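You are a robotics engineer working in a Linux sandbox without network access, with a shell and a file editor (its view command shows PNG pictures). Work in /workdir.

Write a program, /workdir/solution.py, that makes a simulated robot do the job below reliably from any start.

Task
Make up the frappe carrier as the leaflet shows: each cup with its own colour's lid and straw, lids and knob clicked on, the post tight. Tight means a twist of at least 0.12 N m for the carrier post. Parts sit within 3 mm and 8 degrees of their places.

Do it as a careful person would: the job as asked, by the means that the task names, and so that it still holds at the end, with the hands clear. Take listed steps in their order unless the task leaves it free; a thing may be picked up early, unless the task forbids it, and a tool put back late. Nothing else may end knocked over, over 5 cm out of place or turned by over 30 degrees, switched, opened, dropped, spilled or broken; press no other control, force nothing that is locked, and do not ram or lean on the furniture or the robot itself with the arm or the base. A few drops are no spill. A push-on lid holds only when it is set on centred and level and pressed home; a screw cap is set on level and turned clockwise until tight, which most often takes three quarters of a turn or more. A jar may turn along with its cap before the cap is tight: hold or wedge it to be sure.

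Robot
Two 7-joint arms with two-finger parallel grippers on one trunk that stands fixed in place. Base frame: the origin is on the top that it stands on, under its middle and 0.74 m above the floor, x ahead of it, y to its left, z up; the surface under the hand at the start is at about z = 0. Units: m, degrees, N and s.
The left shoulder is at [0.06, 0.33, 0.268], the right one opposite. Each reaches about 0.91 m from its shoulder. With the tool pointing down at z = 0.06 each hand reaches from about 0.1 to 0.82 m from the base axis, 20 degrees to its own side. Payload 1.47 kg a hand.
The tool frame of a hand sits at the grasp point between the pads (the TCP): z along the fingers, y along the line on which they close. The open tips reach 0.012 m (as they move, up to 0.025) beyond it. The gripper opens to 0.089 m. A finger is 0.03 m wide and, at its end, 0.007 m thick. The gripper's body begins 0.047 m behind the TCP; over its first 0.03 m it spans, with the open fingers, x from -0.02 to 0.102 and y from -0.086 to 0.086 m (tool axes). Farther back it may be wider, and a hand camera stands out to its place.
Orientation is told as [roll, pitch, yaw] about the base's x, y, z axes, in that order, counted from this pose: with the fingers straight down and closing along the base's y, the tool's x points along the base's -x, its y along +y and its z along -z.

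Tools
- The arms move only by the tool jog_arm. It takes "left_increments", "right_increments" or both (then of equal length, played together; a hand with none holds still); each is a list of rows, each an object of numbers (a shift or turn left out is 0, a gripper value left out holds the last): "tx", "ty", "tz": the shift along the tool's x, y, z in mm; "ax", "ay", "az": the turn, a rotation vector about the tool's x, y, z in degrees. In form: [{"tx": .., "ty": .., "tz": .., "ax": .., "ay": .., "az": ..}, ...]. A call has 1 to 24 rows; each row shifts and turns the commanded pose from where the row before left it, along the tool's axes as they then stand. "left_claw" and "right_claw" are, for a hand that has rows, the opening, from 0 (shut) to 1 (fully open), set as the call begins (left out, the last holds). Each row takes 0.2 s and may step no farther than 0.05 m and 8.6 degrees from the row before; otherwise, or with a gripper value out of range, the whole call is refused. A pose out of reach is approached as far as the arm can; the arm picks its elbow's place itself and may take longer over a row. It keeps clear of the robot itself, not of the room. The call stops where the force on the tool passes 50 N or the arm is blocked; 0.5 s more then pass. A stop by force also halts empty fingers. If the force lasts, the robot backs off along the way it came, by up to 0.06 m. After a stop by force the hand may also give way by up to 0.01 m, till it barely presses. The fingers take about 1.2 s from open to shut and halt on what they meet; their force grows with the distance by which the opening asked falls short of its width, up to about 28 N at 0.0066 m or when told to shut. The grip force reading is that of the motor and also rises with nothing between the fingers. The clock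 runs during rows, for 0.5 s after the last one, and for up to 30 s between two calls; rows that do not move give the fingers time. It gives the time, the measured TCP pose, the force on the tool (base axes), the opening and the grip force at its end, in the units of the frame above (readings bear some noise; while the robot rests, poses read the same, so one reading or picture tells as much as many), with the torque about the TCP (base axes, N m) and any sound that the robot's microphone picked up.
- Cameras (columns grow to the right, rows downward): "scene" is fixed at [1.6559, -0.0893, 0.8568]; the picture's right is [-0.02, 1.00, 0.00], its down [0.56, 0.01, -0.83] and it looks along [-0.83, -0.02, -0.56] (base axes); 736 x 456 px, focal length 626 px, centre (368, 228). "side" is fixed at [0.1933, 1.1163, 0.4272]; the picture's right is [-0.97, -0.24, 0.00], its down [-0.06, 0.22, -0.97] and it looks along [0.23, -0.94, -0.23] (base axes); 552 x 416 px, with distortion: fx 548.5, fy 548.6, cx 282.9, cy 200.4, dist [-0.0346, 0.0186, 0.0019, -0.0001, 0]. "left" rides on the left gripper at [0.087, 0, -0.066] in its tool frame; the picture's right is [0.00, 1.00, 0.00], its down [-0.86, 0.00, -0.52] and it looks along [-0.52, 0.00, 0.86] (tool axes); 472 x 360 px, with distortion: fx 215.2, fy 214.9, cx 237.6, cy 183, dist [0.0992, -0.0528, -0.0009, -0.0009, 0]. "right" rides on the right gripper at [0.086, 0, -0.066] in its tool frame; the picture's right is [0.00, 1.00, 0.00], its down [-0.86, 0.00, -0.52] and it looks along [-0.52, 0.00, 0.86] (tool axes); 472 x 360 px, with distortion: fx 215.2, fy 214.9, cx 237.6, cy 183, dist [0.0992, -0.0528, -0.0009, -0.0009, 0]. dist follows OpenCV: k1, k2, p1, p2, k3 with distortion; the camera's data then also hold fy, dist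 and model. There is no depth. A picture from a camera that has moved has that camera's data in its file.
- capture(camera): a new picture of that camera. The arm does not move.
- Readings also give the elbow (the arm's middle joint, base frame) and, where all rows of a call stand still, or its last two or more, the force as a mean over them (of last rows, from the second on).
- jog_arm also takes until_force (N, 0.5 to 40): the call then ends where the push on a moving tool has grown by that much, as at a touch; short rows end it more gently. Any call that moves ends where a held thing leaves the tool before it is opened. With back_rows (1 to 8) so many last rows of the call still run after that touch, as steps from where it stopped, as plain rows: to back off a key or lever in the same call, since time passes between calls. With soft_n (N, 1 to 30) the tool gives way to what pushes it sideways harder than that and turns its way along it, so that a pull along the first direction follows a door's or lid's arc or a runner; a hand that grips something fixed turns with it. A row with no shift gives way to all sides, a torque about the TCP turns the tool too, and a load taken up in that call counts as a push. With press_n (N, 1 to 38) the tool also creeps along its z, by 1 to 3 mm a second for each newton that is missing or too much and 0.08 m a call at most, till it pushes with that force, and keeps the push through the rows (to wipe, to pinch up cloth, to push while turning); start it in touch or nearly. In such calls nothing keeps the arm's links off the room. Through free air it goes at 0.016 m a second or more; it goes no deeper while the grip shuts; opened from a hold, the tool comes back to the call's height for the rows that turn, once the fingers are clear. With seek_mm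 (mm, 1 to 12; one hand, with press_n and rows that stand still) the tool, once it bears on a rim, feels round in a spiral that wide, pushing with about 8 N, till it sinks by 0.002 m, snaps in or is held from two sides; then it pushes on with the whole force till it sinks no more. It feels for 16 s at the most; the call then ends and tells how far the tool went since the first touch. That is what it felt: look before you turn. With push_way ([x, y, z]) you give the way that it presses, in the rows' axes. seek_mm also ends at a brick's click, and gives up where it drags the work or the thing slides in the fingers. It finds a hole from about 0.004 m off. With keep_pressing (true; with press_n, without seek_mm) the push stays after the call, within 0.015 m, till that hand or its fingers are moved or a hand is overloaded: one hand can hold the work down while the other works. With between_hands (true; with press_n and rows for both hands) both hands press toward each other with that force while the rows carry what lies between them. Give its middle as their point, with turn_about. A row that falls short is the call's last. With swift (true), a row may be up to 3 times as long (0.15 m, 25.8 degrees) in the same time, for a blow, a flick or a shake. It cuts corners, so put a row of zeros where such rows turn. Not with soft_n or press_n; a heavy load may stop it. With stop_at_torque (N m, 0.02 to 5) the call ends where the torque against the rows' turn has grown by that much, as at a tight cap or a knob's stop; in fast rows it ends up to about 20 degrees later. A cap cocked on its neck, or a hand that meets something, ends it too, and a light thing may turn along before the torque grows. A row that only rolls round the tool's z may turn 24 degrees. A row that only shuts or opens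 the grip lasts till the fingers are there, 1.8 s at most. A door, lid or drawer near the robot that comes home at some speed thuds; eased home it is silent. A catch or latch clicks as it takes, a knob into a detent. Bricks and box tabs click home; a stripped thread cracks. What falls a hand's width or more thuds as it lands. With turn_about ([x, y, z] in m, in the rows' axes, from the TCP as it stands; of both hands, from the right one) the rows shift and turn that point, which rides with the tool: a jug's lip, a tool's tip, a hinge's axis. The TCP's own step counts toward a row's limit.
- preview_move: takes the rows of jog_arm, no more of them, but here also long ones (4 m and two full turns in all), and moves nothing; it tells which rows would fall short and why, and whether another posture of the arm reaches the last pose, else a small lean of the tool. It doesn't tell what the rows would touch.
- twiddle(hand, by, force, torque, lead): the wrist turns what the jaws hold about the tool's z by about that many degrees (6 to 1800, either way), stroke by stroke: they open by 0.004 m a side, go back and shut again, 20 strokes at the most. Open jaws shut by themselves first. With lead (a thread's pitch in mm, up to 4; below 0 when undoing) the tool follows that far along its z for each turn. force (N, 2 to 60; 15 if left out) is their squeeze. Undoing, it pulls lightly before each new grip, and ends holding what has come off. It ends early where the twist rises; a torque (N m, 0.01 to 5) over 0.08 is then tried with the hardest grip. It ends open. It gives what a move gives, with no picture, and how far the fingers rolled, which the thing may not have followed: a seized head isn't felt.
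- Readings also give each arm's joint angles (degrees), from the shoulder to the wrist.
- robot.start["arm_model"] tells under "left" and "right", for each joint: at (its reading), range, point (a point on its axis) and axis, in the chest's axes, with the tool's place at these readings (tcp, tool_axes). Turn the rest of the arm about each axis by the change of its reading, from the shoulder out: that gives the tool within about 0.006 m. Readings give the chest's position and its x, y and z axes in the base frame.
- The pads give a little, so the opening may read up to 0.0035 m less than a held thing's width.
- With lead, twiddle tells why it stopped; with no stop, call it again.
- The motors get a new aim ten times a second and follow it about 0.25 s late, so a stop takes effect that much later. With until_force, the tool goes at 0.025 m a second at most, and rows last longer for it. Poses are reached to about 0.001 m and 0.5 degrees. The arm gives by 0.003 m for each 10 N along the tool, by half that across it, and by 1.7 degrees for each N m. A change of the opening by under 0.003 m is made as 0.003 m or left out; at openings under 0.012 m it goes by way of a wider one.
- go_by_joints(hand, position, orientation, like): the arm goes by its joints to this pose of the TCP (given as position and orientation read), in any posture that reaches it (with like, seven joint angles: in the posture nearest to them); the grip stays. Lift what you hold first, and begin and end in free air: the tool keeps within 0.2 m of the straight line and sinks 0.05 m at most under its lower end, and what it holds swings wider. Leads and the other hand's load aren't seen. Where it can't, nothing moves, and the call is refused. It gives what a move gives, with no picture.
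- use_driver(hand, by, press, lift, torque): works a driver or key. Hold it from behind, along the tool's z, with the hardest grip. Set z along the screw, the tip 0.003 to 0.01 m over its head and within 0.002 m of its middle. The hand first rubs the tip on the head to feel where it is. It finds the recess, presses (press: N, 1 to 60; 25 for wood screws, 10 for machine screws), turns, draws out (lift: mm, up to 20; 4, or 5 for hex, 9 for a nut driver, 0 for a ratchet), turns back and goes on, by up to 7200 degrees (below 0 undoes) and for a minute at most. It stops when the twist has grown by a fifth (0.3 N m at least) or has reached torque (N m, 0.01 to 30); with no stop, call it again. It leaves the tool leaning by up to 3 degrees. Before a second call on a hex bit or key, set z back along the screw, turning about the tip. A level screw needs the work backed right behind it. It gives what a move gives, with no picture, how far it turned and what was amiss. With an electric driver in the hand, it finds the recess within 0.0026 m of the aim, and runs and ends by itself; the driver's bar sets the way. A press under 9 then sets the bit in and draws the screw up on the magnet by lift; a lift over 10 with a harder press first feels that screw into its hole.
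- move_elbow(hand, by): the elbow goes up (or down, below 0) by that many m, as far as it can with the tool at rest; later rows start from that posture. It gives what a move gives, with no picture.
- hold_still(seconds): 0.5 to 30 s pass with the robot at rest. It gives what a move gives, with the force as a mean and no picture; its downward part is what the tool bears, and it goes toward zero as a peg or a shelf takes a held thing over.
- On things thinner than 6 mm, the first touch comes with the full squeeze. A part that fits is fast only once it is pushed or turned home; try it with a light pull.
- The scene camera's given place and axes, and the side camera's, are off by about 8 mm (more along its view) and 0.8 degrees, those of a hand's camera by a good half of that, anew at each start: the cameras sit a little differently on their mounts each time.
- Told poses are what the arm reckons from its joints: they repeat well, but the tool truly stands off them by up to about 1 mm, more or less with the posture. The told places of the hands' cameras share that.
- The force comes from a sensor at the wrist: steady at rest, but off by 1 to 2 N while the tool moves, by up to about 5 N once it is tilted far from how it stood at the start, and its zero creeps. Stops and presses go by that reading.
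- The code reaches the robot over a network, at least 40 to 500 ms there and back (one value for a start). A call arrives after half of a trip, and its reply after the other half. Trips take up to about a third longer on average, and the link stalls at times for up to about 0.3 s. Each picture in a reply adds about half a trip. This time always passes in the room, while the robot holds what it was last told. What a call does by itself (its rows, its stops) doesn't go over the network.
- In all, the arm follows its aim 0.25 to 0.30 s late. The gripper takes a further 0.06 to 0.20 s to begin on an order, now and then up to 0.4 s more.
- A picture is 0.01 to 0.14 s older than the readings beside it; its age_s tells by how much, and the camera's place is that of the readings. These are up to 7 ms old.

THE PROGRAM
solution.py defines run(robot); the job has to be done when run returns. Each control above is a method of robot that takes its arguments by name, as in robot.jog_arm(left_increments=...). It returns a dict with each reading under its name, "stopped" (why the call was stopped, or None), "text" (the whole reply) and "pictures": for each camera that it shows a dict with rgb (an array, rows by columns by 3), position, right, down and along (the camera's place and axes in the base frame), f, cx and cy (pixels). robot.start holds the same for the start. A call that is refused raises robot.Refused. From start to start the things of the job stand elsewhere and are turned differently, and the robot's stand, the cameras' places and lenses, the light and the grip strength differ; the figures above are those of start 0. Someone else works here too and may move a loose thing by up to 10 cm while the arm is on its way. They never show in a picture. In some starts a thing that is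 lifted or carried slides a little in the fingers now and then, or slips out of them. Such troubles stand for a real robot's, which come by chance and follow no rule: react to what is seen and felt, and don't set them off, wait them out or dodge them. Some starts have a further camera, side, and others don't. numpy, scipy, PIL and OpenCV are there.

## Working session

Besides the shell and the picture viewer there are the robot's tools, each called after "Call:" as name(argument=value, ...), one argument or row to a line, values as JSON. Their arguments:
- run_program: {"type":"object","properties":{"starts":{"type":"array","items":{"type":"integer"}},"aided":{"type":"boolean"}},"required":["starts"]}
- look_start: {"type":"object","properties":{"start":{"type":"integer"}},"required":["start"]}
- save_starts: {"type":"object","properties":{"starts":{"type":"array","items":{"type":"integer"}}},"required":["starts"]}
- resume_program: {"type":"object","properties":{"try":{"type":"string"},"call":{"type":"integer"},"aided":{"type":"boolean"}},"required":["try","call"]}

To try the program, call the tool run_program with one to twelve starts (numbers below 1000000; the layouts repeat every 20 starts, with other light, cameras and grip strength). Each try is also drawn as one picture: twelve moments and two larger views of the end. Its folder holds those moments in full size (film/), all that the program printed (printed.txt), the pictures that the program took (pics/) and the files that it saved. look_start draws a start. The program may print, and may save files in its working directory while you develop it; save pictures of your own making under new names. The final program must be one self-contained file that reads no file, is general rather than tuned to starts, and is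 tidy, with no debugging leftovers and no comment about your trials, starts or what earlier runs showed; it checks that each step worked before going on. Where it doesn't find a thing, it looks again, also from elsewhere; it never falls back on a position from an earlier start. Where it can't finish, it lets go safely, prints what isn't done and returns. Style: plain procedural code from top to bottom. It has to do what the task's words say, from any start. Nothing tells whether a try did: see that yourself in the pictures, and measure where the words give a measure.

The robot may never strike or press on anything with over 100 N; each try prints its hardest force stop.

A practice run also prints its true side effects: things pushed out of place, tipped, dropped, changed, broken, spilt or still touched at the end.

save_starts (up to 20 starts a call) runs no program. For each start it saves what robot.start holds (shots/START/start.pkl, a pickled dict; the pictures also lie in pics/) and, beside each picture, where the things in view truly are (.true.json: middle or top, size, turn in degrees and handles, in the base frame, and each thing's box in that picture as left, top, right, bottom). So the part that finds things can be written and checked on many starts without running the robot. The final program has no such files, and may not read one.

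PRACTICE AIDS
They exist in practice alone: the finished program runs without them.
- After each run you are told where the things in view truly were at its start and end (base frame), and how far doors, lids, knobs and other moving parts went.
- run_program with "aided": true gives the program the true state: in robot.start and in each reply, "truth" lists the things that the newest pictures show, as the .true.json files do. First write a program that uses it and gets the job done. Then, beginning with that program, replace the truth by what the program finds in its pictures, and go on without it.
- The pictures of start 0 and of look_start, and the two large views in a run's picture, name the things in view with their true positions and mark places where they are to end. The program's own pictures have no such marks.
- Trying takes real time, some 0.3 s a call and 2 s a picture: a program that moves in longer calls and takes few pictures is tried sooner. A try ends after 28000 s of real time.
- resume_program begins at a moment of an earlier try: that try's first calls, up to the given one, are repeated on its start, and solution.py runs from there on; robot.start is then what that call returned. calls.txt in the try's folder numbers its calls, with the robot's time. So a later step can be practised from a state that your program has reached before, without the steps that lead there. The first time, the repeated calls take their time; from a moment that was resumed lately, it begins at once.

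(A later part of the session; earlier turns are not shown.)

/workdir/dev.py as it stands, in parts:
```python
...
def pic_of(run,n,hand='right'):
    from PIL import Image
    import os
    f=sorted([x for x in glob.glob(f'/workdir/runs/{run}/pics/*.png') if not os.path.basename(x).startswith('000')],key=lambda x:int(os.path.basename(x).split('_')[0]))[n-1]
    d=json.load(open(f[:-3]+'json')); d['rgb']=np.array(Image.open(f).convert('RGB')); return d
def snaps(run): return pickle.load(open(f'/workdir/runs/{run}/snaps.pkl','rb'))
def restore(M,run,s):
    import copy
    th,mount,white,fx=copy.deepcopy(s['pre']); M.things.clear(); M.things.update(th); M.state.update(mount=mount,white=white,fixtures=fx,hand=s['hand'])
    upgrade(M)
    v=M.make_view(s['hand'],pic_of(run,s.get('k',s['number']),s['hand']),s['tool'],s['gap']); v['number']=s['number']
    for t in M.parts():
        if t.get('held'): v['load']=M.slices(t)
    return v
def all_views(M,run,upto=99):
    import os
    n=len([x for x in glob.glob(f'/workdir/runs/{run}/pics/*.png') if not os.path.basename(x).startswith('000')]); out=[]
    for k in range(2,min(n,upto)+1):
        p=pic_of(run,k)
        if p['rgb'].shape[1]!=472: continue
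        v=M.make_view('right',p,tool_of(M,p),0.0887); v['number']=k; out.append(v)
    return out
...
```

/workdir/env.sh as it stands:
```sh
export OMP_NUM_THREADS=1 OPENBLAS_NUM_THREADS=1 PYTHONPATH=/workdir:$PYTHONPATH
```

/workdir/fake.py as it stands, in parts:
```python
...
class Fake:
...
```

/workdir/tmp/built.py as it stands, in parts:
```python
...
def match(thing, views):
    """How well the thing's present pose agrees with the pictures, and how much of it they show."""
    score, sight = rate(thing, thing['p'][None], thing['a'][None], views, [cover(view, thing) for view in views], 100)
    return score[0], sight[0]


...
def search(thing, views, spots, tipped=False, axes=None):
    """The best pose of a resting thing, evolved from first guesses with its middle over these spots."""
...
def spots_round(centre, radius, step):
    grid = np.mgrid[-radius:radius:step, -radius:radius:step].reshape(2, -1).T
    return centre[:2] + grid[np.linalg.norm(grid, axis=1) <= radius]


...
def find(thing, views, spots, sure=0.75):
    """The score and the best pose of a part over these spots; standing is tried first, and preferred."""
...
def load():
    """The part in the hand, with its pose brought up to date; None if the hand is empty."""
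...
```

```bash
cd /workdir && sed -n 1,112p src/b_see.py | head -130; echo ......; cat wrap.py mk.py ed.py L
```

```text
# ---------------------------------------------------------------- pictures

def make_view(hand, picture, tool, gap):
    """An undistorted picture with its field of edge directions and the pose that it was taken from."""
    lens = np.array([[picture['f'], 0, picture['cx']], [0, picture.get('fy', picture['f']), picture['cy']], [0, 0, 1]])
    rows, columns = picture['rgb'].shape[:2]
    u, v = cv2.initUndistortRectifyMap(lens, np.array(picture.get('dist', np.zeros(5)), float), None, lens,
                                       (columns, rows), cv2.CV_32FC1)
    image = cv2.remap(picture['rgb'].astype(np.float32), u, v, cv2.INTER_CUBIC, borderMode=cv2.BORDER_REPLICATE)
    image = cv2.GaussianBlur(image, (0, 0), 0.7)
    du, dv = cv2.Sobel(image, -1, 1, 0) / 8, cv2.Sobel(image, -1, 0, 1) / 8
    uu, vv, uv = (du * du).sum(2), (dv * dv).sum(2), (du * dv).sum(2)
    edges = cv2.GaussianBlur(np.stack([uu - vv, 2 * uv], 2) / (uu + vv + 40)[..., None], (0, 0), 0.7)
    return dict(hand=hand, image=image, edges=edges, tool=tool, gap=gap, load=[], lens=lens,
                valid=(u > 2) & (v > 2) & (u < columns - 3) & (v < rows - 3), eye=np.array(picture['position'], float),
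                axes=np.stack([picture['right'], picture['down'], picture['along']], 1))


def camera(view):
    """The camera's place and axes, corrected for how it sits on its mount."""
    mount = state['mount'][view['hand']]
    return view['eye'] + view['axes'] @ mount[:3], view['axes'] @ turned(mount[3:])


def project(view, points, tangents=None):
    """Pixels of points; with tangents, also the unit normals of the curves there."""
    eye, axes = (part.astype(np.float32) for part in camera(view))
    local = (np.asarray(points, np.float32) - eye) @ axes
    flat = local[..., :2] / np.maximum(local[..., 2:], 0.005)
    pixels = flat * np.diag(view['lens'])[:2].astype(np.float32) + view['lens'][:2, 2].astype(np.float32)
    if tangents is None:
        return pixels
    along = tangents @ axes
    along = along[..., :2] - flat * along[..., 2:]
    return pixels, unit(np.stack([along[..., 1], -along[..., 0]], -1))


def sample(image, pixels, outside=0):
    return cv2.remap(image, np.ascontiguousarray(pixels, np.float32), None, cv2.INTER_LINEAR, borderValue=outside)


def cover(view, thing):
    """For each pixel, the height below which this thing is hidden by the others or by the fingers."""
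    pieces = [piece for other in parts() if other is not thing and not other['held'] for piece in slices(other)]
    pieces += [slab_corners(name) for name in ('carrier', 'rack') if things[name]['p'] is not None and name != thing['kind']]
    pieces.sort(key=lambda piece: piece[:, 2].mean())
    heights = np.full(view['valid'].shape, -0.1, np.float32)
    for piece in pieces:
        fill(heights, project(view, piece), piece[:, 2].mean() - 0.002)
    for piece in view['load'] if not thing['held'] else []:
        fill(heights, project(view, piece), 9)
    if thing['held'] and thing['kind'] == 'straw':  # It doesn't show against its own lid.
        for other in parts():
            if other is not thing and other['colour'] == thing['colour']:
                fill(heights, project(view, slices(other).reshape(-1, 3)), 9)
    for low, high in finger_boxes(view['gap']) if view['tool'] else []:
        corners = np.stack(np.meshgrid(*zip(low, high)), -1).reshape(-1, 3)
        if thing['held']:  # The pads' faces lie behind it.
            corners[:, 1] += np.sign(corners[:, 1]) * (0.002 + 0.15 * view['gap'] * (corners[:, 0] < 0))
        fill(heights, project(view, view['tool'][0] + corners @ view['tool'][1].T), 9)
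    heights[~view['valid']] = 9
    return cv2.dilate(heights, np.ones((5, 5), np.uint8))


# ---------------------------------------------------------------- models of what the camera sees

@functools.lru_cache(None)
def solid_model(kind, count):
    """About count points on the rings and sides of a part, then a few on its faces for their paint.

    Columns: radius, height, angle, side (for points of a silhouette line), weight, and the normals of two faces.
    """
    shape, rows, paints = SHAPES[kind], [], []
    steps = np.diff(shape, axis=0)
    normals = unit(np.column_stack([steps[:, 1], -steps[:, 0]]))
    lengths = np.minimum(steps[:, 1], 14 * shape[:, 0].max())
    spacing = (2 * np.pi * shape[:, 0].sum() + 2 * lengths.sum()) / count
    for k in range(1, len(shape) - 1):
        n = max(2, round(2 * np.pi * shape[k, 0] / spacing))
        rows += [[*shape[k], (i + 0.5) * 2 * np.pi / n, 0, PROFILES[kind][k][2], *normals[k - 1], *normals[k]] for i in range(n)]
    for k in np.flatnonzero(steps[:, 1] > 0.003):
        n = max(1, round(lengths[k] / spacing))
        rows += [[*(shape[k] + steps[k] * (i + 0.5) / n), 0, side, 1, *normals[k], *normals[k]] for i in range(n) for side in (1, -1)]
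    for k, row in enumerate(PROFILES[kind]):
        spots = [(0.35, 0.3), (0.5, -0.3), (0.65, 0), (0.8, 0)] if k < len(steps) and steps[k, 1] else [(0.45, 0.8), (0.45, 2.9), (0.45, 5)]
        for share, angle in (spots if row[3] else []):
            rows.append([*(shape[k] + steps[k] * share), angle, 0, 1, *normals[k], *normals[k]])
            paints.append(row[3])
    return np.array(rows, np.float32), np.array(paints)


@functools.lru_cache(None)
def flat_model(kind, count):
    """Points and tangents on the edges of a flat thing in its own frame, then points for its paints."""
    if kind == 'leaflet':
        lines = [[(-0.2, s), (0.2, s)] for s in (0.0, 0.095, 0.182, 0.267, 0.297)]
        lines += [[(u, 0.095 if abs(u) == 0.1 else 0), (u, 0.267)] for u in (-0.21, -0.1, 0, 0.1, 0.21)]
        lines = [on_leaflet(*np.transpose(line)) for line in lines]
        spots = [(on_leaflet(u, 0.045), 'grey') for u in (-0.18, -0.025, 0.02, 0.18)]
        spots += [(on_leaflet(u, s), 'grey') for u, s in ((-0.18, 0.15), (-0.08, 0.24), (0.02, 0.22), (0.08, 0.22), (0.17, 0.28))]
        spots += [(on_leaflet(u, s), 'ink') for u, s in ((-0.15, 0.215), (-0.05, 0.12), (-0.108, 0.04), (0.07, 0.045), (0.13, 0.045))]
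        spots += [((u, -0.015, 0), 'wood') for u in (-0.18, -0.06, 0.06, 0.18)]
    else:
        x, y, z = SLABS[kind]
        lines = [[(x - 0.015, y, z), (0.015 - x, y, z)], [(-x, y - 0.015, z), (-x, 0.015 - y, z)]]
        lines = [np.array(line) * [sign, sign, 1] for line in lines for sign in (1, -1)]
        spots = [((u, v, z), 'grey') for u in (-0.42, -0.2, 0.2, 0.42) for v in (-0.14, 0.14)]
    wells = WELLS if kind == 'carrier' else []
    if kind == 'carrier':
        spots = [((u, v, z), 'wood') for u in (-0.083, 0, 0.083) for v in (-0.07, 0.07)]
......
# dev wrapper: runs the built program with logging (not part of the final program)
import os
os.environ['OMP_NUM_THREADS']=os.environ['OPENBLAS_NUM_THREADS']='1'
import copy,sys,time,pickle,traceback,types,builtins
sys.path.insert(0,'/workdir')
import numpy as np, cv2
cv2.setNumThreads(1)
import dev
def make(src):
    M=types.ModuleType('main'); open('built.py','w').write(src); exec(compile(src,'built.py','exec'),M.__dict__); return M
def run_logged(robot,src,entry=None,drop=0,MOST=1):
    rng=np.random.default_rng()
    M=make(src); TX=open('texts.txt','w',buffering=1); SN=[]; M.log=lambda *a: log(*a); F=open('log.txt','w',buffering=1); D={'depth':0,'truth':[],'n':0,'t0':time.time(),'view':None}
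    def log(*a): print(f"{D['n']:4d} {M.state.get('reply',{}).get('clock',0):6.1f}"+' '*D['depth'],*a,file=F)
    def short(x):
        if isinstance(x,dict): return x.get('name') or 'v%s'%x.get('number')
        if isinstance(x,np.ndarray): return str(x.round(4).tolist()) if x.size<=3 else '..'
        if isinstance(x,(tuple,list)): return '('+','.join(short(y) for y in x[:4])+')'
        if isinstance(x,(float,np.floating)): return '%.4f'%x
        return str(x)
    class R:
        start=robot.start; Refused=robot.Refused
        def __getattr__(s,name):
            def f(**k):
                h=M.state.get('hand'); rows=k.get(str(h)+'_increments') or []; t=M.load() if rows else None
                if t and len(rows)>=6 and 'until_force' not in k and D.get('in_travel') and t.get('injected',0)<MOST and rng.random()<drop:
                    t['injected']=t.get('injected',0)+1; i=int(rng.integers(1,len(rows)-2))
                    robot.jog_arm(**{h+'_increments':rows[:i]})
                    robot.jog_arm(**{h+'_increments':rows[i:i+3],h+'_claw':min(1,(t['width']+0.012)/0.089)}); D['n']+=2
                    k={h+'_increments':[{}],h+'_claw':0}; log('INJECT',t['name'])
                try: r=getattr(robot,name)(**k)
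                finally: D['n']+=1
                if name=='capture': D['truth']=r.get('truth',[]) or []; return r
                TX.write('%d %s\n'%(D['n'],' | '.join(l for l in r['text'].split('\n') if not l.startswith(('left_','right_','chest','clock')))))
                h=M.state['hand']; rows=k.get(h+'_increments')
                log('>',name,len(rows) if rows else '',{a:round(b,2) for a,b in k.items() if isinstance(b,(int,float))} or '',r[h+'_position'],r[h+'_orientation'],'gap',r[h+'_finger_gap'],'F',r[h+'_contact_force'],'q',[round(x) for x in r[h+'_joint angles']],r.get('heard') or '',('STOP '+r['stopped']) if r['stopped'] else '')
                return r
            return f
    def err(t):
        if t['p'] is None or t['kind'] not in M.SHAPES: return ''
        q=dev.true_for(M,t,D['truth']) if D['truth'] else None
        o=f"p {t['p'].round(4)} tilt {M.tilt(t['a']):.1f}"
        if t.get('held'): o+=f" held {(t['held'][0]*1000).round(1)} {np.degrees(np.arctan2(-t['held'][1][0],-t['held'][1][2])):.1f}"
        return o+(f" ERR {((M.middle(t)-q['centre'])*1000).round(1)} true tilt {q['tilt']}" if q else '')
    def wrap(name,pic=False):
        g=getattr(M,name)
        def f(*a,**k):
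            if name not in QUIET: log(name,*[short(x) for x in a[:2]])
            if pic or name=='look_at': pre=copy.deepcopy((M.things,M.state['mount'],M.state['white'],M.state['fixtures']))
            D['depth']+=1; t0=time.process_time()
            try: r=g(*a,**k)
            finally: D['depth']-=1
            t=a[0] if a and isinstance(a[0],dict) and 'kind' in a[0] else None; extra=''
            if name=='look': D['view']=r; D['vn']=D['n']; D['k']=D.get('k',0)+1; return r
            if pic and D['view'] is not None and D['view']['tool']:
                v=D['view']; c=t or M.things['carrier']
                if c['p'] is not None: extra='m %.2f/%.1f v%d'%(*M.match(c,[v]),v['number'])
                if name=='measure_carrier': extra+=f" c {c['p'][:2].round(4)} {np.degrees(np.arctan2(c['a'][1],c['a'][0])):.2f}"
                SN.append(dict(what=name,name=c['name'],n=D['vn'],k=D['k'],number=v['number'],hand=v['hand'],tool=v['tool'],gap=v['gap'],pre=pre,truth=D['truth'])); pickle.dump(SN,open('snaps.pkl','wb'))
                cv2.imwrite('v%03d.jpg'%v['number'],dev.draw(M,v,M.things.values(),2),[1,88])
            log('=',name,short(r),t['name'] if t else '',err(t) if t else '',extra,'cpu %.1f'%(time.process_time()-t0) if time.process_time()-t0>2 else '')
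            if name=='survey':
                log('mount',{h:(m*1000).round(1).tolist() for h,m in M.state['mount'].items()},M.state['white'])
                try: D['truth']=D['all']
                except KeyError: pass
                for x in M.things.values(): log('  ',x['name'],'%.2f'%x.get('score',0),err(x) or short((x['p'],x['a'])))
            if name in('survey','bring') or name=='plan' and r is None:
                keep={k:v for k,v in M.state.items() if k not in('robot','views','reply')}
                pickle.dump((M.things,keep),open('state_%d.pkl'%D['n'],'wb'))
                if name=='bring': log('CHECKPOINT',D['n'],t['name'])
            return r
        setattr(M,name,f)
    QUIET={'look','adopt','measure_grip','measure_carrier','plan','measure_seat','sits','locate','find'}
    for n in 'survey seek take plan set_down line_up lower feel_for_seat press press_knob sits calibrate give_up tighten put_in recover bring adopt look look_at find look_over go_ready drag'.split():
        if hasattr(M,n): wrap(n)
    for n in 'locate measure_grip measure_carrier measure_seat study'.split(): wrap(n,True)
    tr=M.travel
    def travel(*a,**k):
        D['in_travel']=1
        try: return tr(*a,**k)
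        finally: D['in_travel']=0
    M.travel=travel
    br=M.bring
    def bring(t):
        br(t)
        if not t['placed'] and t['tries']>=2 and drop:
            log('FAILED',t['name']); builtins.print('FAILED',t['name']); t['placed']=True
            if t['p'] is None: t['p'],t['a']=M.goal(t)[0],M.UP
    M.bring=bring
    D['all']=robot.start.get('truth') or []
    def pr(*a): log('PRINT',*a); builtins.print(*a)
    M.print=pr
    try: (entry or (lambda M,r:M.run(r)))(M,R())
    except Exception: log(traceback.format_exc()); builtins.print(traceback.format_exc()[-600:])
    log('END cpu %.0f real %.0f'%(time.process_time(),time.time()-D['t0']))
import sys; sys.path.insert(0,'/workdir')
import dev
src=dev.build(); compile(src,'x','exec')
if sys.argv[1:]==['final']: open('/workdir/solution.py','w').write(src)
else:
    extra='entry=None; drop=0\n'+(open(sys.argv[1]).read() if sys.argv[1:] else '')
    open('/workdir/solution.py','w').write("import sys\nsys.path.insert(0,'/workdir')\nimport wrap\nSRC="+repr(src)+"\n"+extra+"def run(robot):\n    wrap.run_logged(robot,SRC,entry,drop)\n")
def sub(f,a,b,n=1):
    f='/workdir/src/'+{'a':'a_kit','b':'b_see','c':'c_arm','d':'d_look','e':'e_job'}[f]+'.py' if len(f)==1 else f
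    s=open(f).read(); assert s.count(a)==n,(f,a,s.count(a)); open(f,'w').write(s.replace(a,b))
def func(f,name,new):
    import re
    f='/workdir/src/'+{'a':'a_kit','b':'b_see','c':'c_arm','d':'d_look','e':'e_job'}[f]+'.py'
    s=open(f).read(); m=re.search(r'^def %s\(.*?(?=\n\n\n|\Z)'%name,s,re.S|re.M); assert m,name
    tail=s[m.end():]; new=new.strip('\n')
    open(f,'w').write(s[:m.start()]+(new+(tail or '\n') if new else tail.lstrip('\n')))
#!/bin/bash
# L run from to : compact log
awk -v a=${2:-0} -v b=${3:-99999} '$1+0>=a && $1+0<=b' /workdir/runs/$1/log.txt | grep -v "= adopt\|= find" | sed -e 's/(right hand)//; s/; the commanded.*//; s/the force on the tool //; s/changed by as much as was asked/touch/; s/stopped in //; s/right_claw/claw/; s/jog_arm/j/; s/until_force/uf/; s/true tilt/tt/; s/, /,/g; s/  */ /g; s/ q \[[^]]*\]//' | cut -c1-${W:-190}
```

```bash
cd /workdir && cat dev.py fake.py tmp/e3.py tmp/p2.py; ls runs | tail -20
```

```text
import sys,glob,pickle,time,types,json
sys.path.insert(0,'/workdir')
import numpy as np, cv2
from tools import sheet,truth,start
np.set_printoptions(precision=4,suppress=True,linewidth=200)
def build():
    return ''.join(open(f).read() for f in sorted(glob.glob('/workdir/src/[a-z]_*.py')))
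def load():
    src=build(); open('/workdir/tmp/built.py','w').write(src)
    M=types.ModuleType('main'); exec(compile(src,'/workdir/tmp/built.py','exec'),M.__dict__); return M
def tool_of(M,pic):
    C=np.stack([pic['right'],pic['down'],pic['along']],1)
    s,c=np.sin(np.radians(31)),np.cos(np.radians(31))
    Ct=np.array([[0,1,0],[-c,0,-s],[-s,0,c]]).T
    R=C@Ct.T
    return np.array(pic['position'])-R@[0.086,0,-0.066],R
def survey_views(M,run):
    return [M.make_view(h,r['pictures'][h],tool_of(M,r['pictures'][h]) if h!='scene' else None,0.0887) for h,r in pickle.load(open(f'/workdir/runs/{run}/log.pkl','rb')) if h!='left']
def draw(M,view,ths,sc=2,cov=None):
    o=cv2.resize(np.clip(view['image'][:,:,::-1]*1.2,0,255).astype(np.uint8),None,fx=sc,fy=sc,interpolation=cv2.INTER_CUBIC)
    for t in ths:
        if t['p'] is None or t['kind']=='rack': continue
        X,T,w,paints=M.outline(t['kind'],t['p'][None],t['a'][None],M.camera(view)[0],120 if t['kind'] in M.SHAPES else 300)
        uv=M.project(view,X); hid=M.sample(M.cover(view,t),uv,9)[0]<X[0,:,2]
        for (x,y),k,h in zip(uv[0,:-len(paints)],w[0],hid):
            if k>0 and abs(x)<2000 and abs(y)<2000: cv2.circle(o,(int(round((x+0.5)*sc-0.5)),int(round((y+0.5)*sc-0.5))),1 if sc>2 else 0,(0,255,0) if h else (255,0,255),-1)
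    if cov is not None:
        m=cv2.resize((M.cover(view,cov)>5).astype(np.uint8),None,fx=sc,fy=sc); o[cv2.morphologyEx(m,cv2.MORPH_GRADIENT,np.ones((2,2)))>0]=(0,255,255)
    return o
def true_for(M,t,T):
    key={'cup':t['colour']+' frappe cup','straw':t['colour']+' drinking straw','pot':'milk portion pot','tin':t['name'],'knob':'carrying knob','post':'carrier post'}.get(t['kind'])
    c=[x for x in T if x['name']==key]
    if not c or t['p'] is None: return None
    return min(c,key=lambda x:np.linalg.norm(x['centre']-M.middle(t)))
def pic_of(run,n,hand='right'):
    from PIL import Image
    import os
    f=sorted([x for x in glob.glob(f'/workdir/runs/{run}/pics/*.png') if not os.path.basename(x).startswith('000')],key=lambda x:int(os.path.basename(x).split('_')[0]))[n-1]
    d=json.load(open(f[:-3]+'json')); d['rgb']=np.array(Image.open(f).convert('RGB')); return d
def snaps(run): return pickle.load(open(f'/workdir/runs/{run}/snaps.pkl','rb'))
def restore(M,run,s):
    import copy
    th,mount,white,fx=copy.deepcopy(s['pre']); M.things.clear(); M.things.update(th); M.state.update(mount=mount,white=white,fixtures=fx,hand=s['hand'])
    upgrade(M)
    v=M.make_view(s['hand'],pic_of(run,s.get('k',s['number']),s['hand']),s['tool'],s['gap']); v['number']=s['number']
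    for t in M.parts():
        if t.get('held'): v['load']=M.slices(t)
    return v
def all_views(M,run,upto=99):
    import os
    n=len([x for x in glob.glob(f'/workdir/runs/{run}/pics/*.png') if not os.path.basename(x).startswith('000')]); out=[]
    for k in range(2,min(n,upto)+1):
        p=pic_of(run,k)
        if p['rgb'].shape[1]!=472: continue
        v=M.make_view('right',p,tool_of(M,p),0.0887); v['number']=k; out.append(v)
    return out
def load_state(M,run,which=0):
    f=sorted(glob.glob(f'/workdir/runs/{run}/state_*.pkl'),key=lambda x:int(x.split('_')[-1][:-4]))[which]
    th,st=pickle.load(open(f,'rb')); M.things.clear(); M.things.update(th); M.state.update(st); upgrade(M)
def upgrade(M):
    for t in M.things.values():
        for k,v in dict(held=None,placed=False,score=0,moved=0,studied=0,faint=False,tries=0).items(): t.setdefault(k,v)
        if t['kind']=='pot': t.setdefault('well',M.POT_WELLS[int(t['name'][-1])-1])
# kinematic stand-in for offline planning tests
from dev import *
class Fake:
    class Refused(Exception): pass
    def __init__(s,n): s.start=start(n)
def setup(M,s):
    import os
    r=Fake(s)
    if os.path.exists(f'/workdir/tmp/su{s}.pkl'):
        th,st=pickle.load(open(f'/workdir/tmp/su{s}.pkl','rb')); M.things.clear(); M.things.update(th); M.state.update(st)
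        M.state.update(fixtures=list(M.STAND)); T=truth(s)
        for t in M.things.values():
            if t['kind'] in('straw','tin','knob'):
                q=true_for(M,t,T); t['a']=M.UP; t['p']=np.array(q['centre'])-[0,0,M.size(t)[1]/2]
        P=np.array([t['p'] for t in M.things.values() if t['kind']=='straw'])*[1,1,0]; M.things['rack'].update(p=P.mean(0),a=M.unit(P[1]-P[3]))
    else: load_state(M,f'010_start{s}')
    M.state.update(robot=r,reply=r.start,hand='right',count=0,views=[],barred=[])
def plan_all(M):
    o=''
    for kind in ('post','knob','pot','tin','cup','lid','straw'):
        for t in [t for t in M.things.values() if t['kind']==kind and not t.get('placed')]:
            o+=f" | {t['name'][0]}{kind}"
            for k in range(5):
                if t['p'] is None: o+=' NONE'; break
                for M.state['hand'] in ('right','left'):
                    w=M.plan(t)
                    if w: break
                if not w: o+=' FAIL'; break
                p,R,w,stop=w
                a=t['a']@R; o+=f" {'L'*(M.state['hand']=='left')}t{M.tilt(-R[:,2]):.0f}/{np.degrees(np.arctan2(-a[0],-a[2])):.0f}"
                if not stop: break
                t['p'],t['a']=stop; o+=f" >{t['p'][:2].round(2)}{M.tilt(t['a']):.0f}"
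            t['p'],t['a'],t['placed']=M.goal(t)[0],M.UP,True
    return o
if __name__=='__main__':
    M=load()
    for s in map(int,sys.argv[1:]):
        setup(M,s); t0=time.time()
        if s==13: M.things['leaflet'].update(p=np.array([0.5052,-0.409,0]),a=M.level(2.4392))
        print(s,plan_all(M),round(time.time()-t0),flush=True)
drop=0.9
def entry(M,robot):
    import os
    s=int(os.getcwd().split('start')[-1])
    order={8:['red cup','red lid','red straw'],9:['milk pot 1','sugar tin','knob'][:2],10:['post','knob'],11:['blue cup','blue lid','blue straw']}[s]
    M.next_part=lambda: next((M.things[n] for n in order if not M.things[n]['placed']),None)
    M.run(robot)
# plan chains from random resting poses
from fake import *
import copy
M=load(); rng=np.random.default_rng(int(sys.argv[1]))
LIE={'post':90,'knob':68,'pot':83,'tin':89,'cup':87.5,'straw':90}
def chain(t):
    o=''
    for k in range(6):
        for M.state['hand'] in ('right','left') if np.linalg.norm((t['p']-M.shoulder('right'))[:2])>0.6 else ('right',):
            w=M.plan(t)
            if w: break
        if not w: return o+' FAIL'
        p,R,wd,gap,stop=w; a=t['a']@R; h=((p+R[:,2]*0.017-t['p'])@t['a'])
        o+=f" {'L'*(M.state['hand']=='left')}t{M.tilt(-R[:,2]):.0f}/{np.degrees(np.arctan2(-a[0],-a[2])):.0f}@{h*1000:.0f}{'n'*int(gap<wd+.01)}"
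        if not stop: return o
        t['p'],t['a']=stop[:2]; ax=M.leaning(stop[2],np.arctan2(stop[1][1],stop[1][0]))
        t['p'],t['a']=M.rest(t,M.middle(t)[None,:2],ax[None],M.relief(t))[0],ax; o+=f" >{M.tilt(stop[1]):.0f}"
    return o+' LOOP'
def stage(s,name):
    load_state(M,f'012_start{s}'); r=Fake(s%20); M.state.update(robot=r,reply=r.start,hand='right',count=0,views=[],barred=[])
    for kind in M.SHAPES:
        for t in [t for t in M.things.values() if t['kind']==kind]:
            if t['name']==name: return t
            t['p'],t['a'],t['placed']=M.goal(t)[0],M.UP,True
if __name__=='__main__':
  for name in sys.argv[2:]:
    for s in (21,23,24,25,26,27,33):
      for lean in ([180] if 'lid' in name else [LIE[name.split()[-1] if 'pot' not in name else 'pot']]+[180]*(name!='post' and 'straw' not in name)):
        t=stage(s,name); u=rng.uniform(0.1,1); xy=(t['p']*(1-u)+M.goal(t)[0]*u)[:2]+rng.normal(size=2)*0.03
        for _ in range(200):
            a=M.leaning(lean,rng.uniform(0,7)); p=M.rest(t,xy[None],a[None],M.height_map(t))[0]
            low=(M.slices(dict(t,p=p,a=a)).reshape(-1,3)[:,2]).min()
            if low<0.03 and not M.would_tip(t,xy[None],a[None],M.height_map(t))[0]: break
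            xy=xy+rng.normal(size=2)*0.01
        t['p'],t['a']=p,a; t0=time.time(); print(name,s,lean,p.round(3),'low %.3f'%low,chain(t),'%.0fs'%(time.time()-t0),flush=True)
009_start0
010_start0
010_start11
010_start14
010_start16
010_start3
010_start9
011_start5
012_start21
012_start22
012_start23
012_start24
012_start25
012_start26
012_start27
012_start33
013_start10
013_start11
013_start8
013_start9
```

```bash
cd /workdir && W=170 ./L 013_start10 0 75 | cut -c1-170 | grep -v "^[0-9 ]*[0-9.]* *> j" | head -110; ls runs/013_start10
```

```text
 3 3.3 > go_by_joints [-0.1762,0.6525,0.4198] [0.4,-0.3,-53.5] gap 0.0889 F [-0.2,0.5,0.0] 
 4 8.0 > go_by_joints [0.3096,-0.2304,0.4202] [0.0,0.2,-156.9] gap 0.0889 F [-0.1,-0.2,-0.1] 
 4 12.1 survey
 5 12.1 look_at [0.4506,-0.1066,0.0] 0.4000
 7 19.6 = look_at v2 
 7 19.6 calibrate (v2)
 7 19.6 look_at [0.4337,-0.1072,-0.0] 0.3000
 10 30.6 = look_at v3 
 10 30.6 look_at [0.4337,-0.1072,-0.0] 0.3000
 12 34.9 = look_at v4 
 12 34.9 look_at [0.4337,-0.1072,-0.0] 0.3000
 14 41.5 = look_at v5 
 14 41.5 = calibrate None 
 14 41.5 look_at [0.6443,-0.2929,-0.0] 0.3400
 16 47.2 = look_at v6 
 16 47.2 look_at [0.6443,-0.2929,-0.0] 0.3400
 18 53.7 = look_at v7 
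 18 53.7 look_at [0.6443,-0.2929,-0.0] 0.3400
 21 63.5 = look_at v8 
 21 63.5 look_at [0.2444,0.0992,-0.0] 0.3400
 23 70.2 = look_at v9 
 23 70.2 look_at [0.2444,0.0992,-0.0] 0.3400
 26 78.2 = look_at v10 
 26 78.2 look_at [0.2444,0.0992,-0.0] 0.3400
 29 88.5 > move_elbow {'by': 0.01} [0.2834,-0.0398,0.2298] [-0.1,-15.0,105.0] gap 0.0889 F [0.2,-0.8,0.2] 
 30 89.7 = look_at v11 
 30 89.7 = survey None cpu 91.4
 30 89.7 mount {'left': [0.0,0.0,0.0,0.0,0.0,0.0],'right': [-3.8,4.5,0.6,-0.4,0.8,3.0],'scene': [-1.5,-2.6,-7.2,8.6,-3.7,8.4]} {'left': array([133.,122.,110.]),'right': a
 30 89.7 carrier 0.00 ([0.4342,-0.1011,-0.0],[-0.7122,0.7019,0.0])
 30 89.7 mat 0.55 ([0.4447,-0.0903,-0.0],[-0.7088,0.7055,0.0])
 30 89.7 leaflet 0.52 ([0.398,-0.4754,-0.0],[-0.7773,0.6292,-0.0])
 30 89.7 rack 0.00 ([0.1868,0.1033,0.0],[-0.7131,0.7011,-0.0])
 30 89.7 red cup 0.85 p [ 0.653 -0.2908 0.0082] tilt 0.0 ERR [-0. 2.2 0.2] tt 0
 30 89.7 yellow cup 0.71 p [ 0.3756 -0.2808 0.0236] tilt 87.7 ERR [ 0.4 -0.2 -0.4] tt 88
 30 89.7 green cup 0.65 p [ 0.5293 -0.4237 0.0241] tilt 88.6 ERR [ 0.6 0.5 -0.7] tt 88
 30 89.7 blue cup 0.85 p [ 0.528 -0.3063 0.0073] tilt 0.0 ERR [-0. 0.7 -0.7] tt 0
 30 89.7 red lid 0.70 p [ 0.6903 -0.1492 0.008 ] tilt 0.0
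 30 89.7 yellow lid 0.66 p [ 0.5901 -0.0086 0.0079] tilt 14.7
 30 89.7 green lid 0.71 p [ 0.7982 -0.3501 0.0081] tilt 0.0
 30 89.7 blue lid 0.71 p [ 0.7035 -0.4437 0.0078] tilt 0.0
 30 89.7 red straw 0.51 p [0.1996 0.0909 0.0101] tilt 0.0 ERR [-0.4 0.9 0.1] tt 0
 30 89.7 yellow straw 0.55 p [0.2255 0.0652 0.0105] tilt 0.0 ERR [-0.5 1.2 0.5] tt 0
 30 89.7 green straw 0.58 p [0.1742 0.1158 0.0109] tilt 0.0 ERR [-0.8 0.8 0.9] tt 0
 30 89.7 blue straw 0.57 p [0.148 0.1415 0.0102] tilt 0.0 ERR [-1. 0.5 0.2] tt 0
 30 89.7 sugar tin 0.64 p [0.2793 0.0219 0.0088] tilt 0.0 ERR [-0.7 0.9 0.8] tt 0
 30 89.7 coffee tin 0.70 p [0.2578 0.0961 0.0086] tilt 0.0 ERR [-1.2 1.1 0.6] tt 0
 30 89.7 knob 0.42 p [ 0.1844 -0.0033 0.0085] tilt 0.0 ERR [-0.6 -0.3 0. ] tt 0
 30 89.7 post 0.59 p [ 0.2306 -0.0384 0.0087] tilt 0.0 ERR [0.6 0.6 0.7] tt 0
 30 89.7 milk pot 1 0.72 p [ 0.3128 -0.1722 0.0081] tilt 0.0 ERR [-0.2 -0.2 0.1] tt 0
 30 89.7 milk pot 2 0.73 p [0.1054 0.0476 0.0083] tilt 0.0 ERR [0.4 0.6 0.3] tt 0
 30 89.7 milk pot 3 0.69 p [0.3442 0.1592 0.0081] tilt 0.0 ERR [-1.8 1.2 0.1] tt 0
 30 89.7 milk pot 4 0.69 p [0.255 0.2456 0.0083] tilt 0.0 ERR [-2. 1.6 0.3] tt 0
 30 89.7 bring post
 30 89.7 take post
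 30 89.7 = plan ([0.2306,-0.0384,0.1457],..,0.0200,0.0340) post p [ 0.2306 -0.0384 0.0087] tilt 0.0 ERR [0.6 0.6 0.7] tt 0 
 32 125.2 = locate True post p [ 0.2293 -0.0372 0.0086] tilt 0.0 ERR [-0.7 1.8 0.6] tt 0 m 0.69/1.0 v12 
 37 133.5 = measure_grip 0.6089 post p [ 0.2289 -0.0369 0.0085] tilt 0.4 held [ -1.1 -0.5 137.6] 0.0 ERR [-0.6 0.9 0.5] tt 0 m 0.61/1.0 v13 
 38 137.1 = take None post p [ 0.2283 -0.0377 0.0483] tilt 0.4 held [ -1.1 -0.5 137.6] 0.0 ERR [-1.1 0.1 40.3] tt 0 cpu 5.0
 38 137.1 put_in post
 38 137.1 line_up post
 40 137.1 INJECT post
 41 143.0 PRINT post: the post slipped out of the fingers
 41 143.0 recover
 42 144.3 seek post
 42 144.3 look_at [0.2167,-0.2097,0.03] 0.3000
 44 147.3 = look_at v14 
 44 147.3 look_at [0.2167,-0.2097,0.03] 0.3000
 46 153.1 > move_elbow {'by': 0.01} [0.2354,-0.2752,0.2212] [-0.3,-0.1,104.8] gap 0.0889 F [-0.3,0.0,-0.2] 
 47 154.3 = look_at v15 
 47 154.3 look_at [0.2167,-0.2097,0.03] 0.3000
 50 164.1 > move_elbow {'by': 0.03} [0.1571,-0.1762,0.2205] [-0.3,0.2,-30.1] gap 0.0889 F [-0.1,-0.1,0.0] 
 51 165.5 = look_at v16 
 51 165.5 = measure_carrier True m 0.85/0.7 v16 c [ 0.434 -0.0993] 135.36 
 51 165.5 study post
 51 165.5 look_at [0.349,-0.1025,0.0976] 0.2000
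 53 175.5 = look_at v17 
 53 175.5 look_at [0.349,-0.1025,0.0976] 0.2000
 55 181.4 = look_at v18 
 55 181.4 look_at [0.349,-0.1025,0.0976] 0.2000
 58 190.8 = look_at v19 
 58 190.8 = study False post p [ 0.2722 -0.0701 0.0303] tilt 91.5 ERR [149.7 75. -52.8] tt 0 m 0.46/1.0 v19 cpu 7.1
 58 190.8 = measure_carrier True m 0.87/1.0 v19 c [ 0.4343 -0.1002] 135.37 
 58 190.8 study post
 58 190.8 look_at [0.0542,-0.2876,0.0809] 0.2000
 59 210.9 look_at [0.0542,-0.2876,0.0809] 0.2000
 60 212.4 look_at [0.0542,-0.2876,0.0809] 0.2000
 61 213.9 look_at [0.0542,-0.2876,0.0809] 0.2000
 63 219.7 PRINT post: the arm was stopped: it fell short
 63 219.7 recover
 65 222.7 = recover None 
 65 222.7 take post
 65 222.7 = plan ([0.0352,-0.2832,0.0844],..,0.0200,0.0340) post p [ 0.0558 -0.288 0.1619] tilt 178.8 ERR [-125.8 -85.6 -0.1] tt 0 cpu 11.3
 66 236.6 PRINT post: the arm was stopped: it fell short
 66 236.6 recover
 68 240.0 = recover None 
 68 240.0 take post
 68 240.0 = plan ([0.0439,-0.271,0.0843],..,0.0200,0.0340) post p [ 0.0558 -0.288 0.1619] tilt 178.8 ERR [-125.8 -85.6 -0.1] tt 0 cpu 10.9
 69 254.4 PRINT post: the arm was stopped: it fell short
 69 254.4 recover
 71 257.3 = recover None 
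 71 257.3 take post
 71 257.3 = plan ([0.0376,-0.298,0.0843],..,0.0200,0.0340) post p [ 0.0558 -0.288 0.1619] tilt 178.8 ERR [-125.8 -85.6 -0.1] tt 0 cpu 10.0
 72 270.4 PRINT post: the arm was stopped: it fell short
 72 270.4 recover
 74 274.0 = recover None 
 74 274.0 take post
 74 274.0 = plan ([0.0587,-0.2686,0.084],..,0.0200,0.0340) post p [ 0.0558 -0.288 0.1619] tilt 178.8 ERR [-125.8 -85.6 -0.1] tt 0 cpu 10.0
 75 287.8 PRINT post: the arm was stopped: it fell short
 75 287.8 recover
built.py
calls.txt
film
film.png
log.txt
pics
printed.txt
snaps.pkl
solution.py
state_105.pkl
state_123.pkl
state_141.pkl
state_159.pkl
state_177.pkl
state_195.pkl
state_213.pkl
state_231.pkl
state_249.pkl
state_266.pkl
state_284.pkl
state_30.pkl
state_301.pkl
state_319.pkl
state_78.pkl
state_96.pkl
texts.txt
v012.jpg
v013.jpg
v016.jpg
v019.jpg
v022.jpg
v025.jpg
v028.jpg
v031.jpg
v034.jpg
v037.jpg
v040.jpg
v043.jpg
v046.jpg
v049.jpg
v052.jpg
v055.jpg
v058.jpg
v061.jpg
v064.jpg
v067.jpg
v070.jpg
v073.jpg
v076.jpg
v079.jpg
v082.jpg
v085.jpg
v088.jpg
v091.jpg
v094.jpg
v097.jpg
```

```bash
cd /workdir && . ./env.sh && cat > tmp/sh.py <<'E'
# sh.py run n1 n2 ... : sheet of raw pictures
from dev import *
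run=sys.argv[1]; ims=[]
for n in map(int,sys.argv[2:]):
    im=pic_of(run,n)['rgb'][:,:,::-1].copy(); im=cv2.resize(im,(708,540),interpolation=cv2.INTER_CUBIC); cv2.putText(im,str(n),(5,20),0,0.7,(0,255,255),2); ims.append(im)
while len(ims)%2: ims.append(ims[0]*0)
cv2.imwrite('/workdir/tmp/o.png',np.vstack([np.hstack(ims[i:i+2]) for i in range(0,len(ims),2)]))
E
python3 tmp/sh.py 013_start10 14 15 16 17
```

```text
(no output)
```

View /workdir/tmp/o.png

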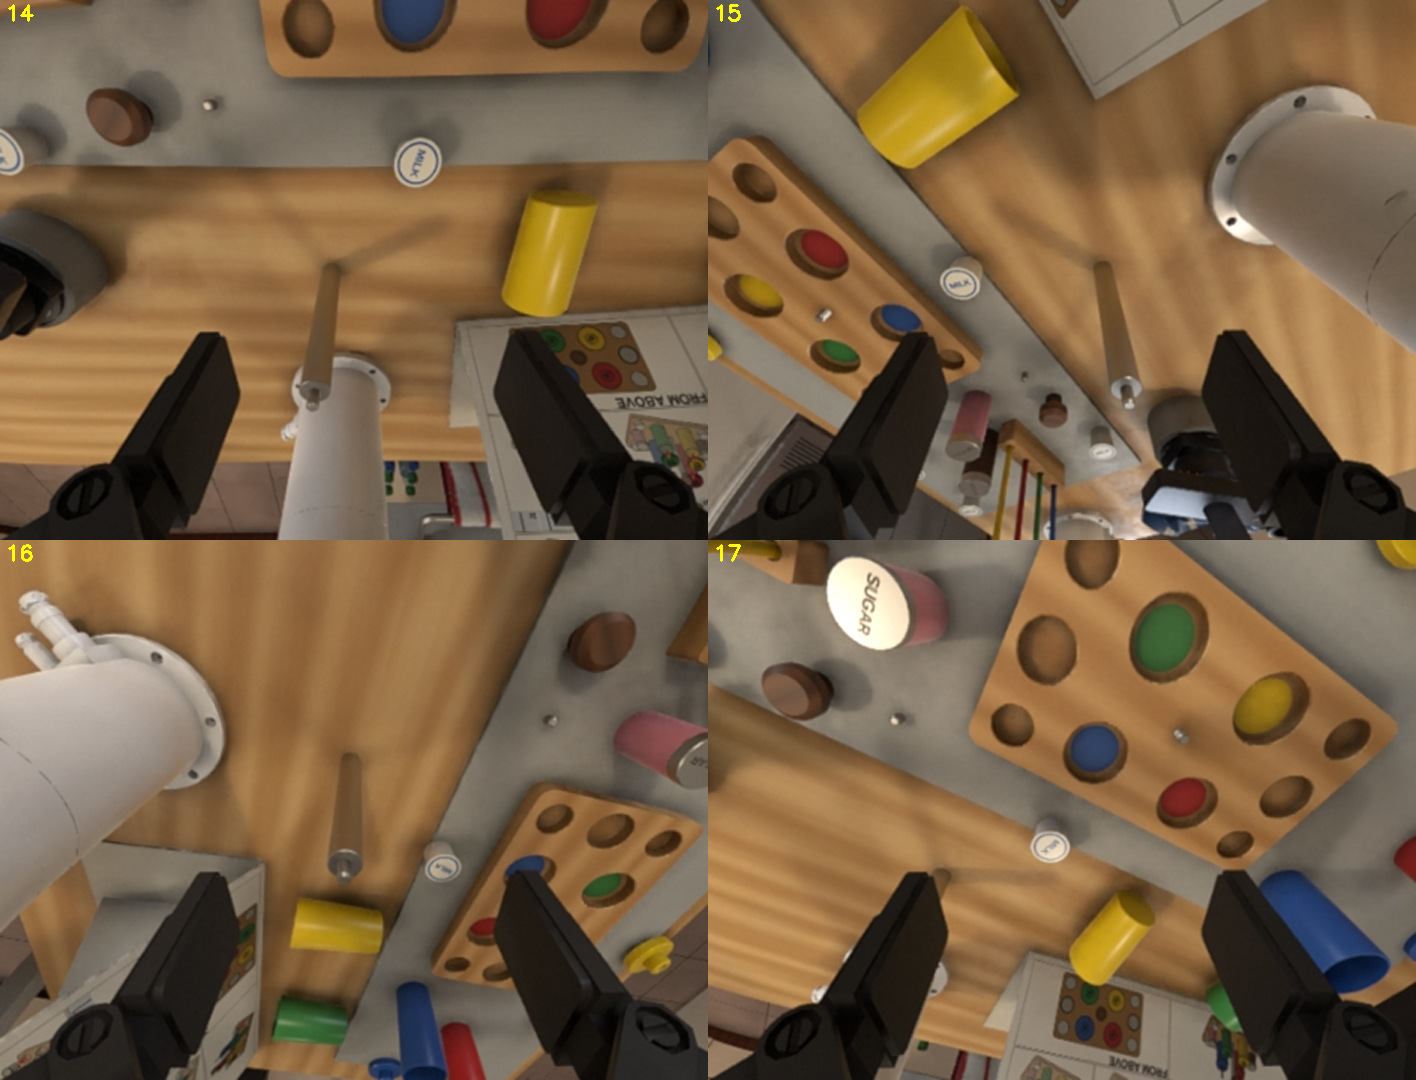

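```bash
cd /workdir && . ./env.sh && cat > tmp/q1.py <<'E'
from fake import *
M=load(); run='013_start10'
s=[x for x in snaps(run) if x['number']==16][0]
restore(M,run,s); r=Fake(10); M.state.update(robot=r,reply=r.start,hand='right',count=16,barred=[])
V=[v for v in all_views(M,run,16) if v['number']>=14]
t=M.things['post']; t['held']=None
print([x for x in s['truth'] if 'post' in x['name']])
for paint in [M.PAINTS['grey'],((-90,330),(-1,0.6),(0.4,4))]:
    M.PAINTS['steel']=paint; t['colour']='steel'
    t['p'],t['a']=np.array([0.1816,-0.202,0]),M.UP; M.fit(t,V,(0.004,0.004,0.001,1e-4,1e-4,1e-4)); print(t['p'],M.match(t,V),[M.match(t,[v]) for v in V])
    t['p']=None; t0=time.time(); print(M.find(t,V,M.spots_round(np.array([0.2167,-0.2097]),0.2,0.004),1),time.time()-t0)
    t0=time.time(); print(M.search(t,V,M.spots_round(np.array([0.2167,-0.2097]),0.2,0.004),True),time.time()-t0)
E
python3 tmp/q1.py; grep -n "PRINT\|INJECT\|FAILED\|CHECKP" runs/013_start8/log.txt | cut -c1-150
```

```text
[{'name': 'carrier post', 'centre': [0.18, -0.202, 0.081], 'size': [0.02, 0.02, 0.162], 'yaw': 139.0, 'tilt': 0, 'foot_top_z': [0.0, 0.162]}]
[ 0.18   -0.2006 -0.0001] (np.float64(0.3476433248343509), np.float64(3.0000001788139343)) [(np.float64(0.3699512483205583), np.float64(1.0000001192092896)), (np.float64(0.3323834869763294), np.float64(1.0000001192092896)), (np.float64(0.3256292856222857), np.float64(0.9999999403953552))]
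(np.float64(0.45814850531980433), array([ 0.2294, -0.0918,  0.019 ]), array([-0.716 ,  0.6981, -0.0065])) 2.783287286758423
(np.float64(0.4404367986006476), array([ 0.2589, -0.1221,  0.018 ]), array([-0.707 ,  0.7072,  0.0108])) 1.2475085258483887
[ 0.18   -0.2006 -0.0001] (np.float64(0.7251208613782693), np.float64(3.0000001788139343)) [(np.float64(0.6924087670891457), np.float64(1.0000001192092896)), (np.float64(0.7710050116511141), np.float64(1.0000001192092896)), (np.float64(0.6904934250903025), np.float64(0.9999999403953552))]
(np.float64(0.7154144543527206), array([ 0.1799, -0.2004,  0.    ]), array([0., 0., 1.])) 3.676370143890381
(np.float64(0.7118237381991808), array([ 0.1802, -0.1999,  0.    ]), array([-0.0015, -0.0045,  1.    ])) 1.3071365356445312
104:  40  123.2    INJECT red cup
106:  41  127.8  PRINT red cup: the red cup slipped out of the fingers
174:  75  209.9 CHECKPOINT 75 red cup
205:  93  250.2    INJECT red lid
207:  94  254.9  PRINT red lid: the red lid slipped out of the fingers
278: 130  337.5 CHECKPOINT 130 red lid
294: 141  355.8    INJECT red straw
296: 142  361.8  PRINT red straw: the red straw slipped out of the fingers
368: 177  458.6  PRINT red straw: there is no way to take the red straw
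544: 287  716.1  PRINT red straw: what the fingers held doesn't look like the red straw
575: 305  755.3  PRINT red straw: what the fingers held doesn't look like the red straw
583: 307  758.4 CHECKPOINT 307 red straw
611: 323  796.0  PRINT red straw: what the fingers held doesn't look like the red straw
688: 369  902.2  PRINT red straw: what the fingers held doesn't look like the red straw
719: 387  942.2  PRINT red straw: what the fingers held doesn't look like the red straw
750: 405  983.6  PRINT red straw: what the fingers held doesn't look like the red straw
781: 423 1024.4  PRINT red straw: what the fingers held doesn't look like the red straw
812: 441 1065.9  PRINT red straw: what the fingers held doesn't look like the red straw
816: 441 1065.9 CHECKPOINT 441 red straw
817: 441 1065.9 FAILED red straw
834: 451 1095.8 PRINT Not done: yellow cup, green cup, blue cup, yellow lid, green lid, blue lid, yellow straw, green straw, blue straw, sugar tin, co
```

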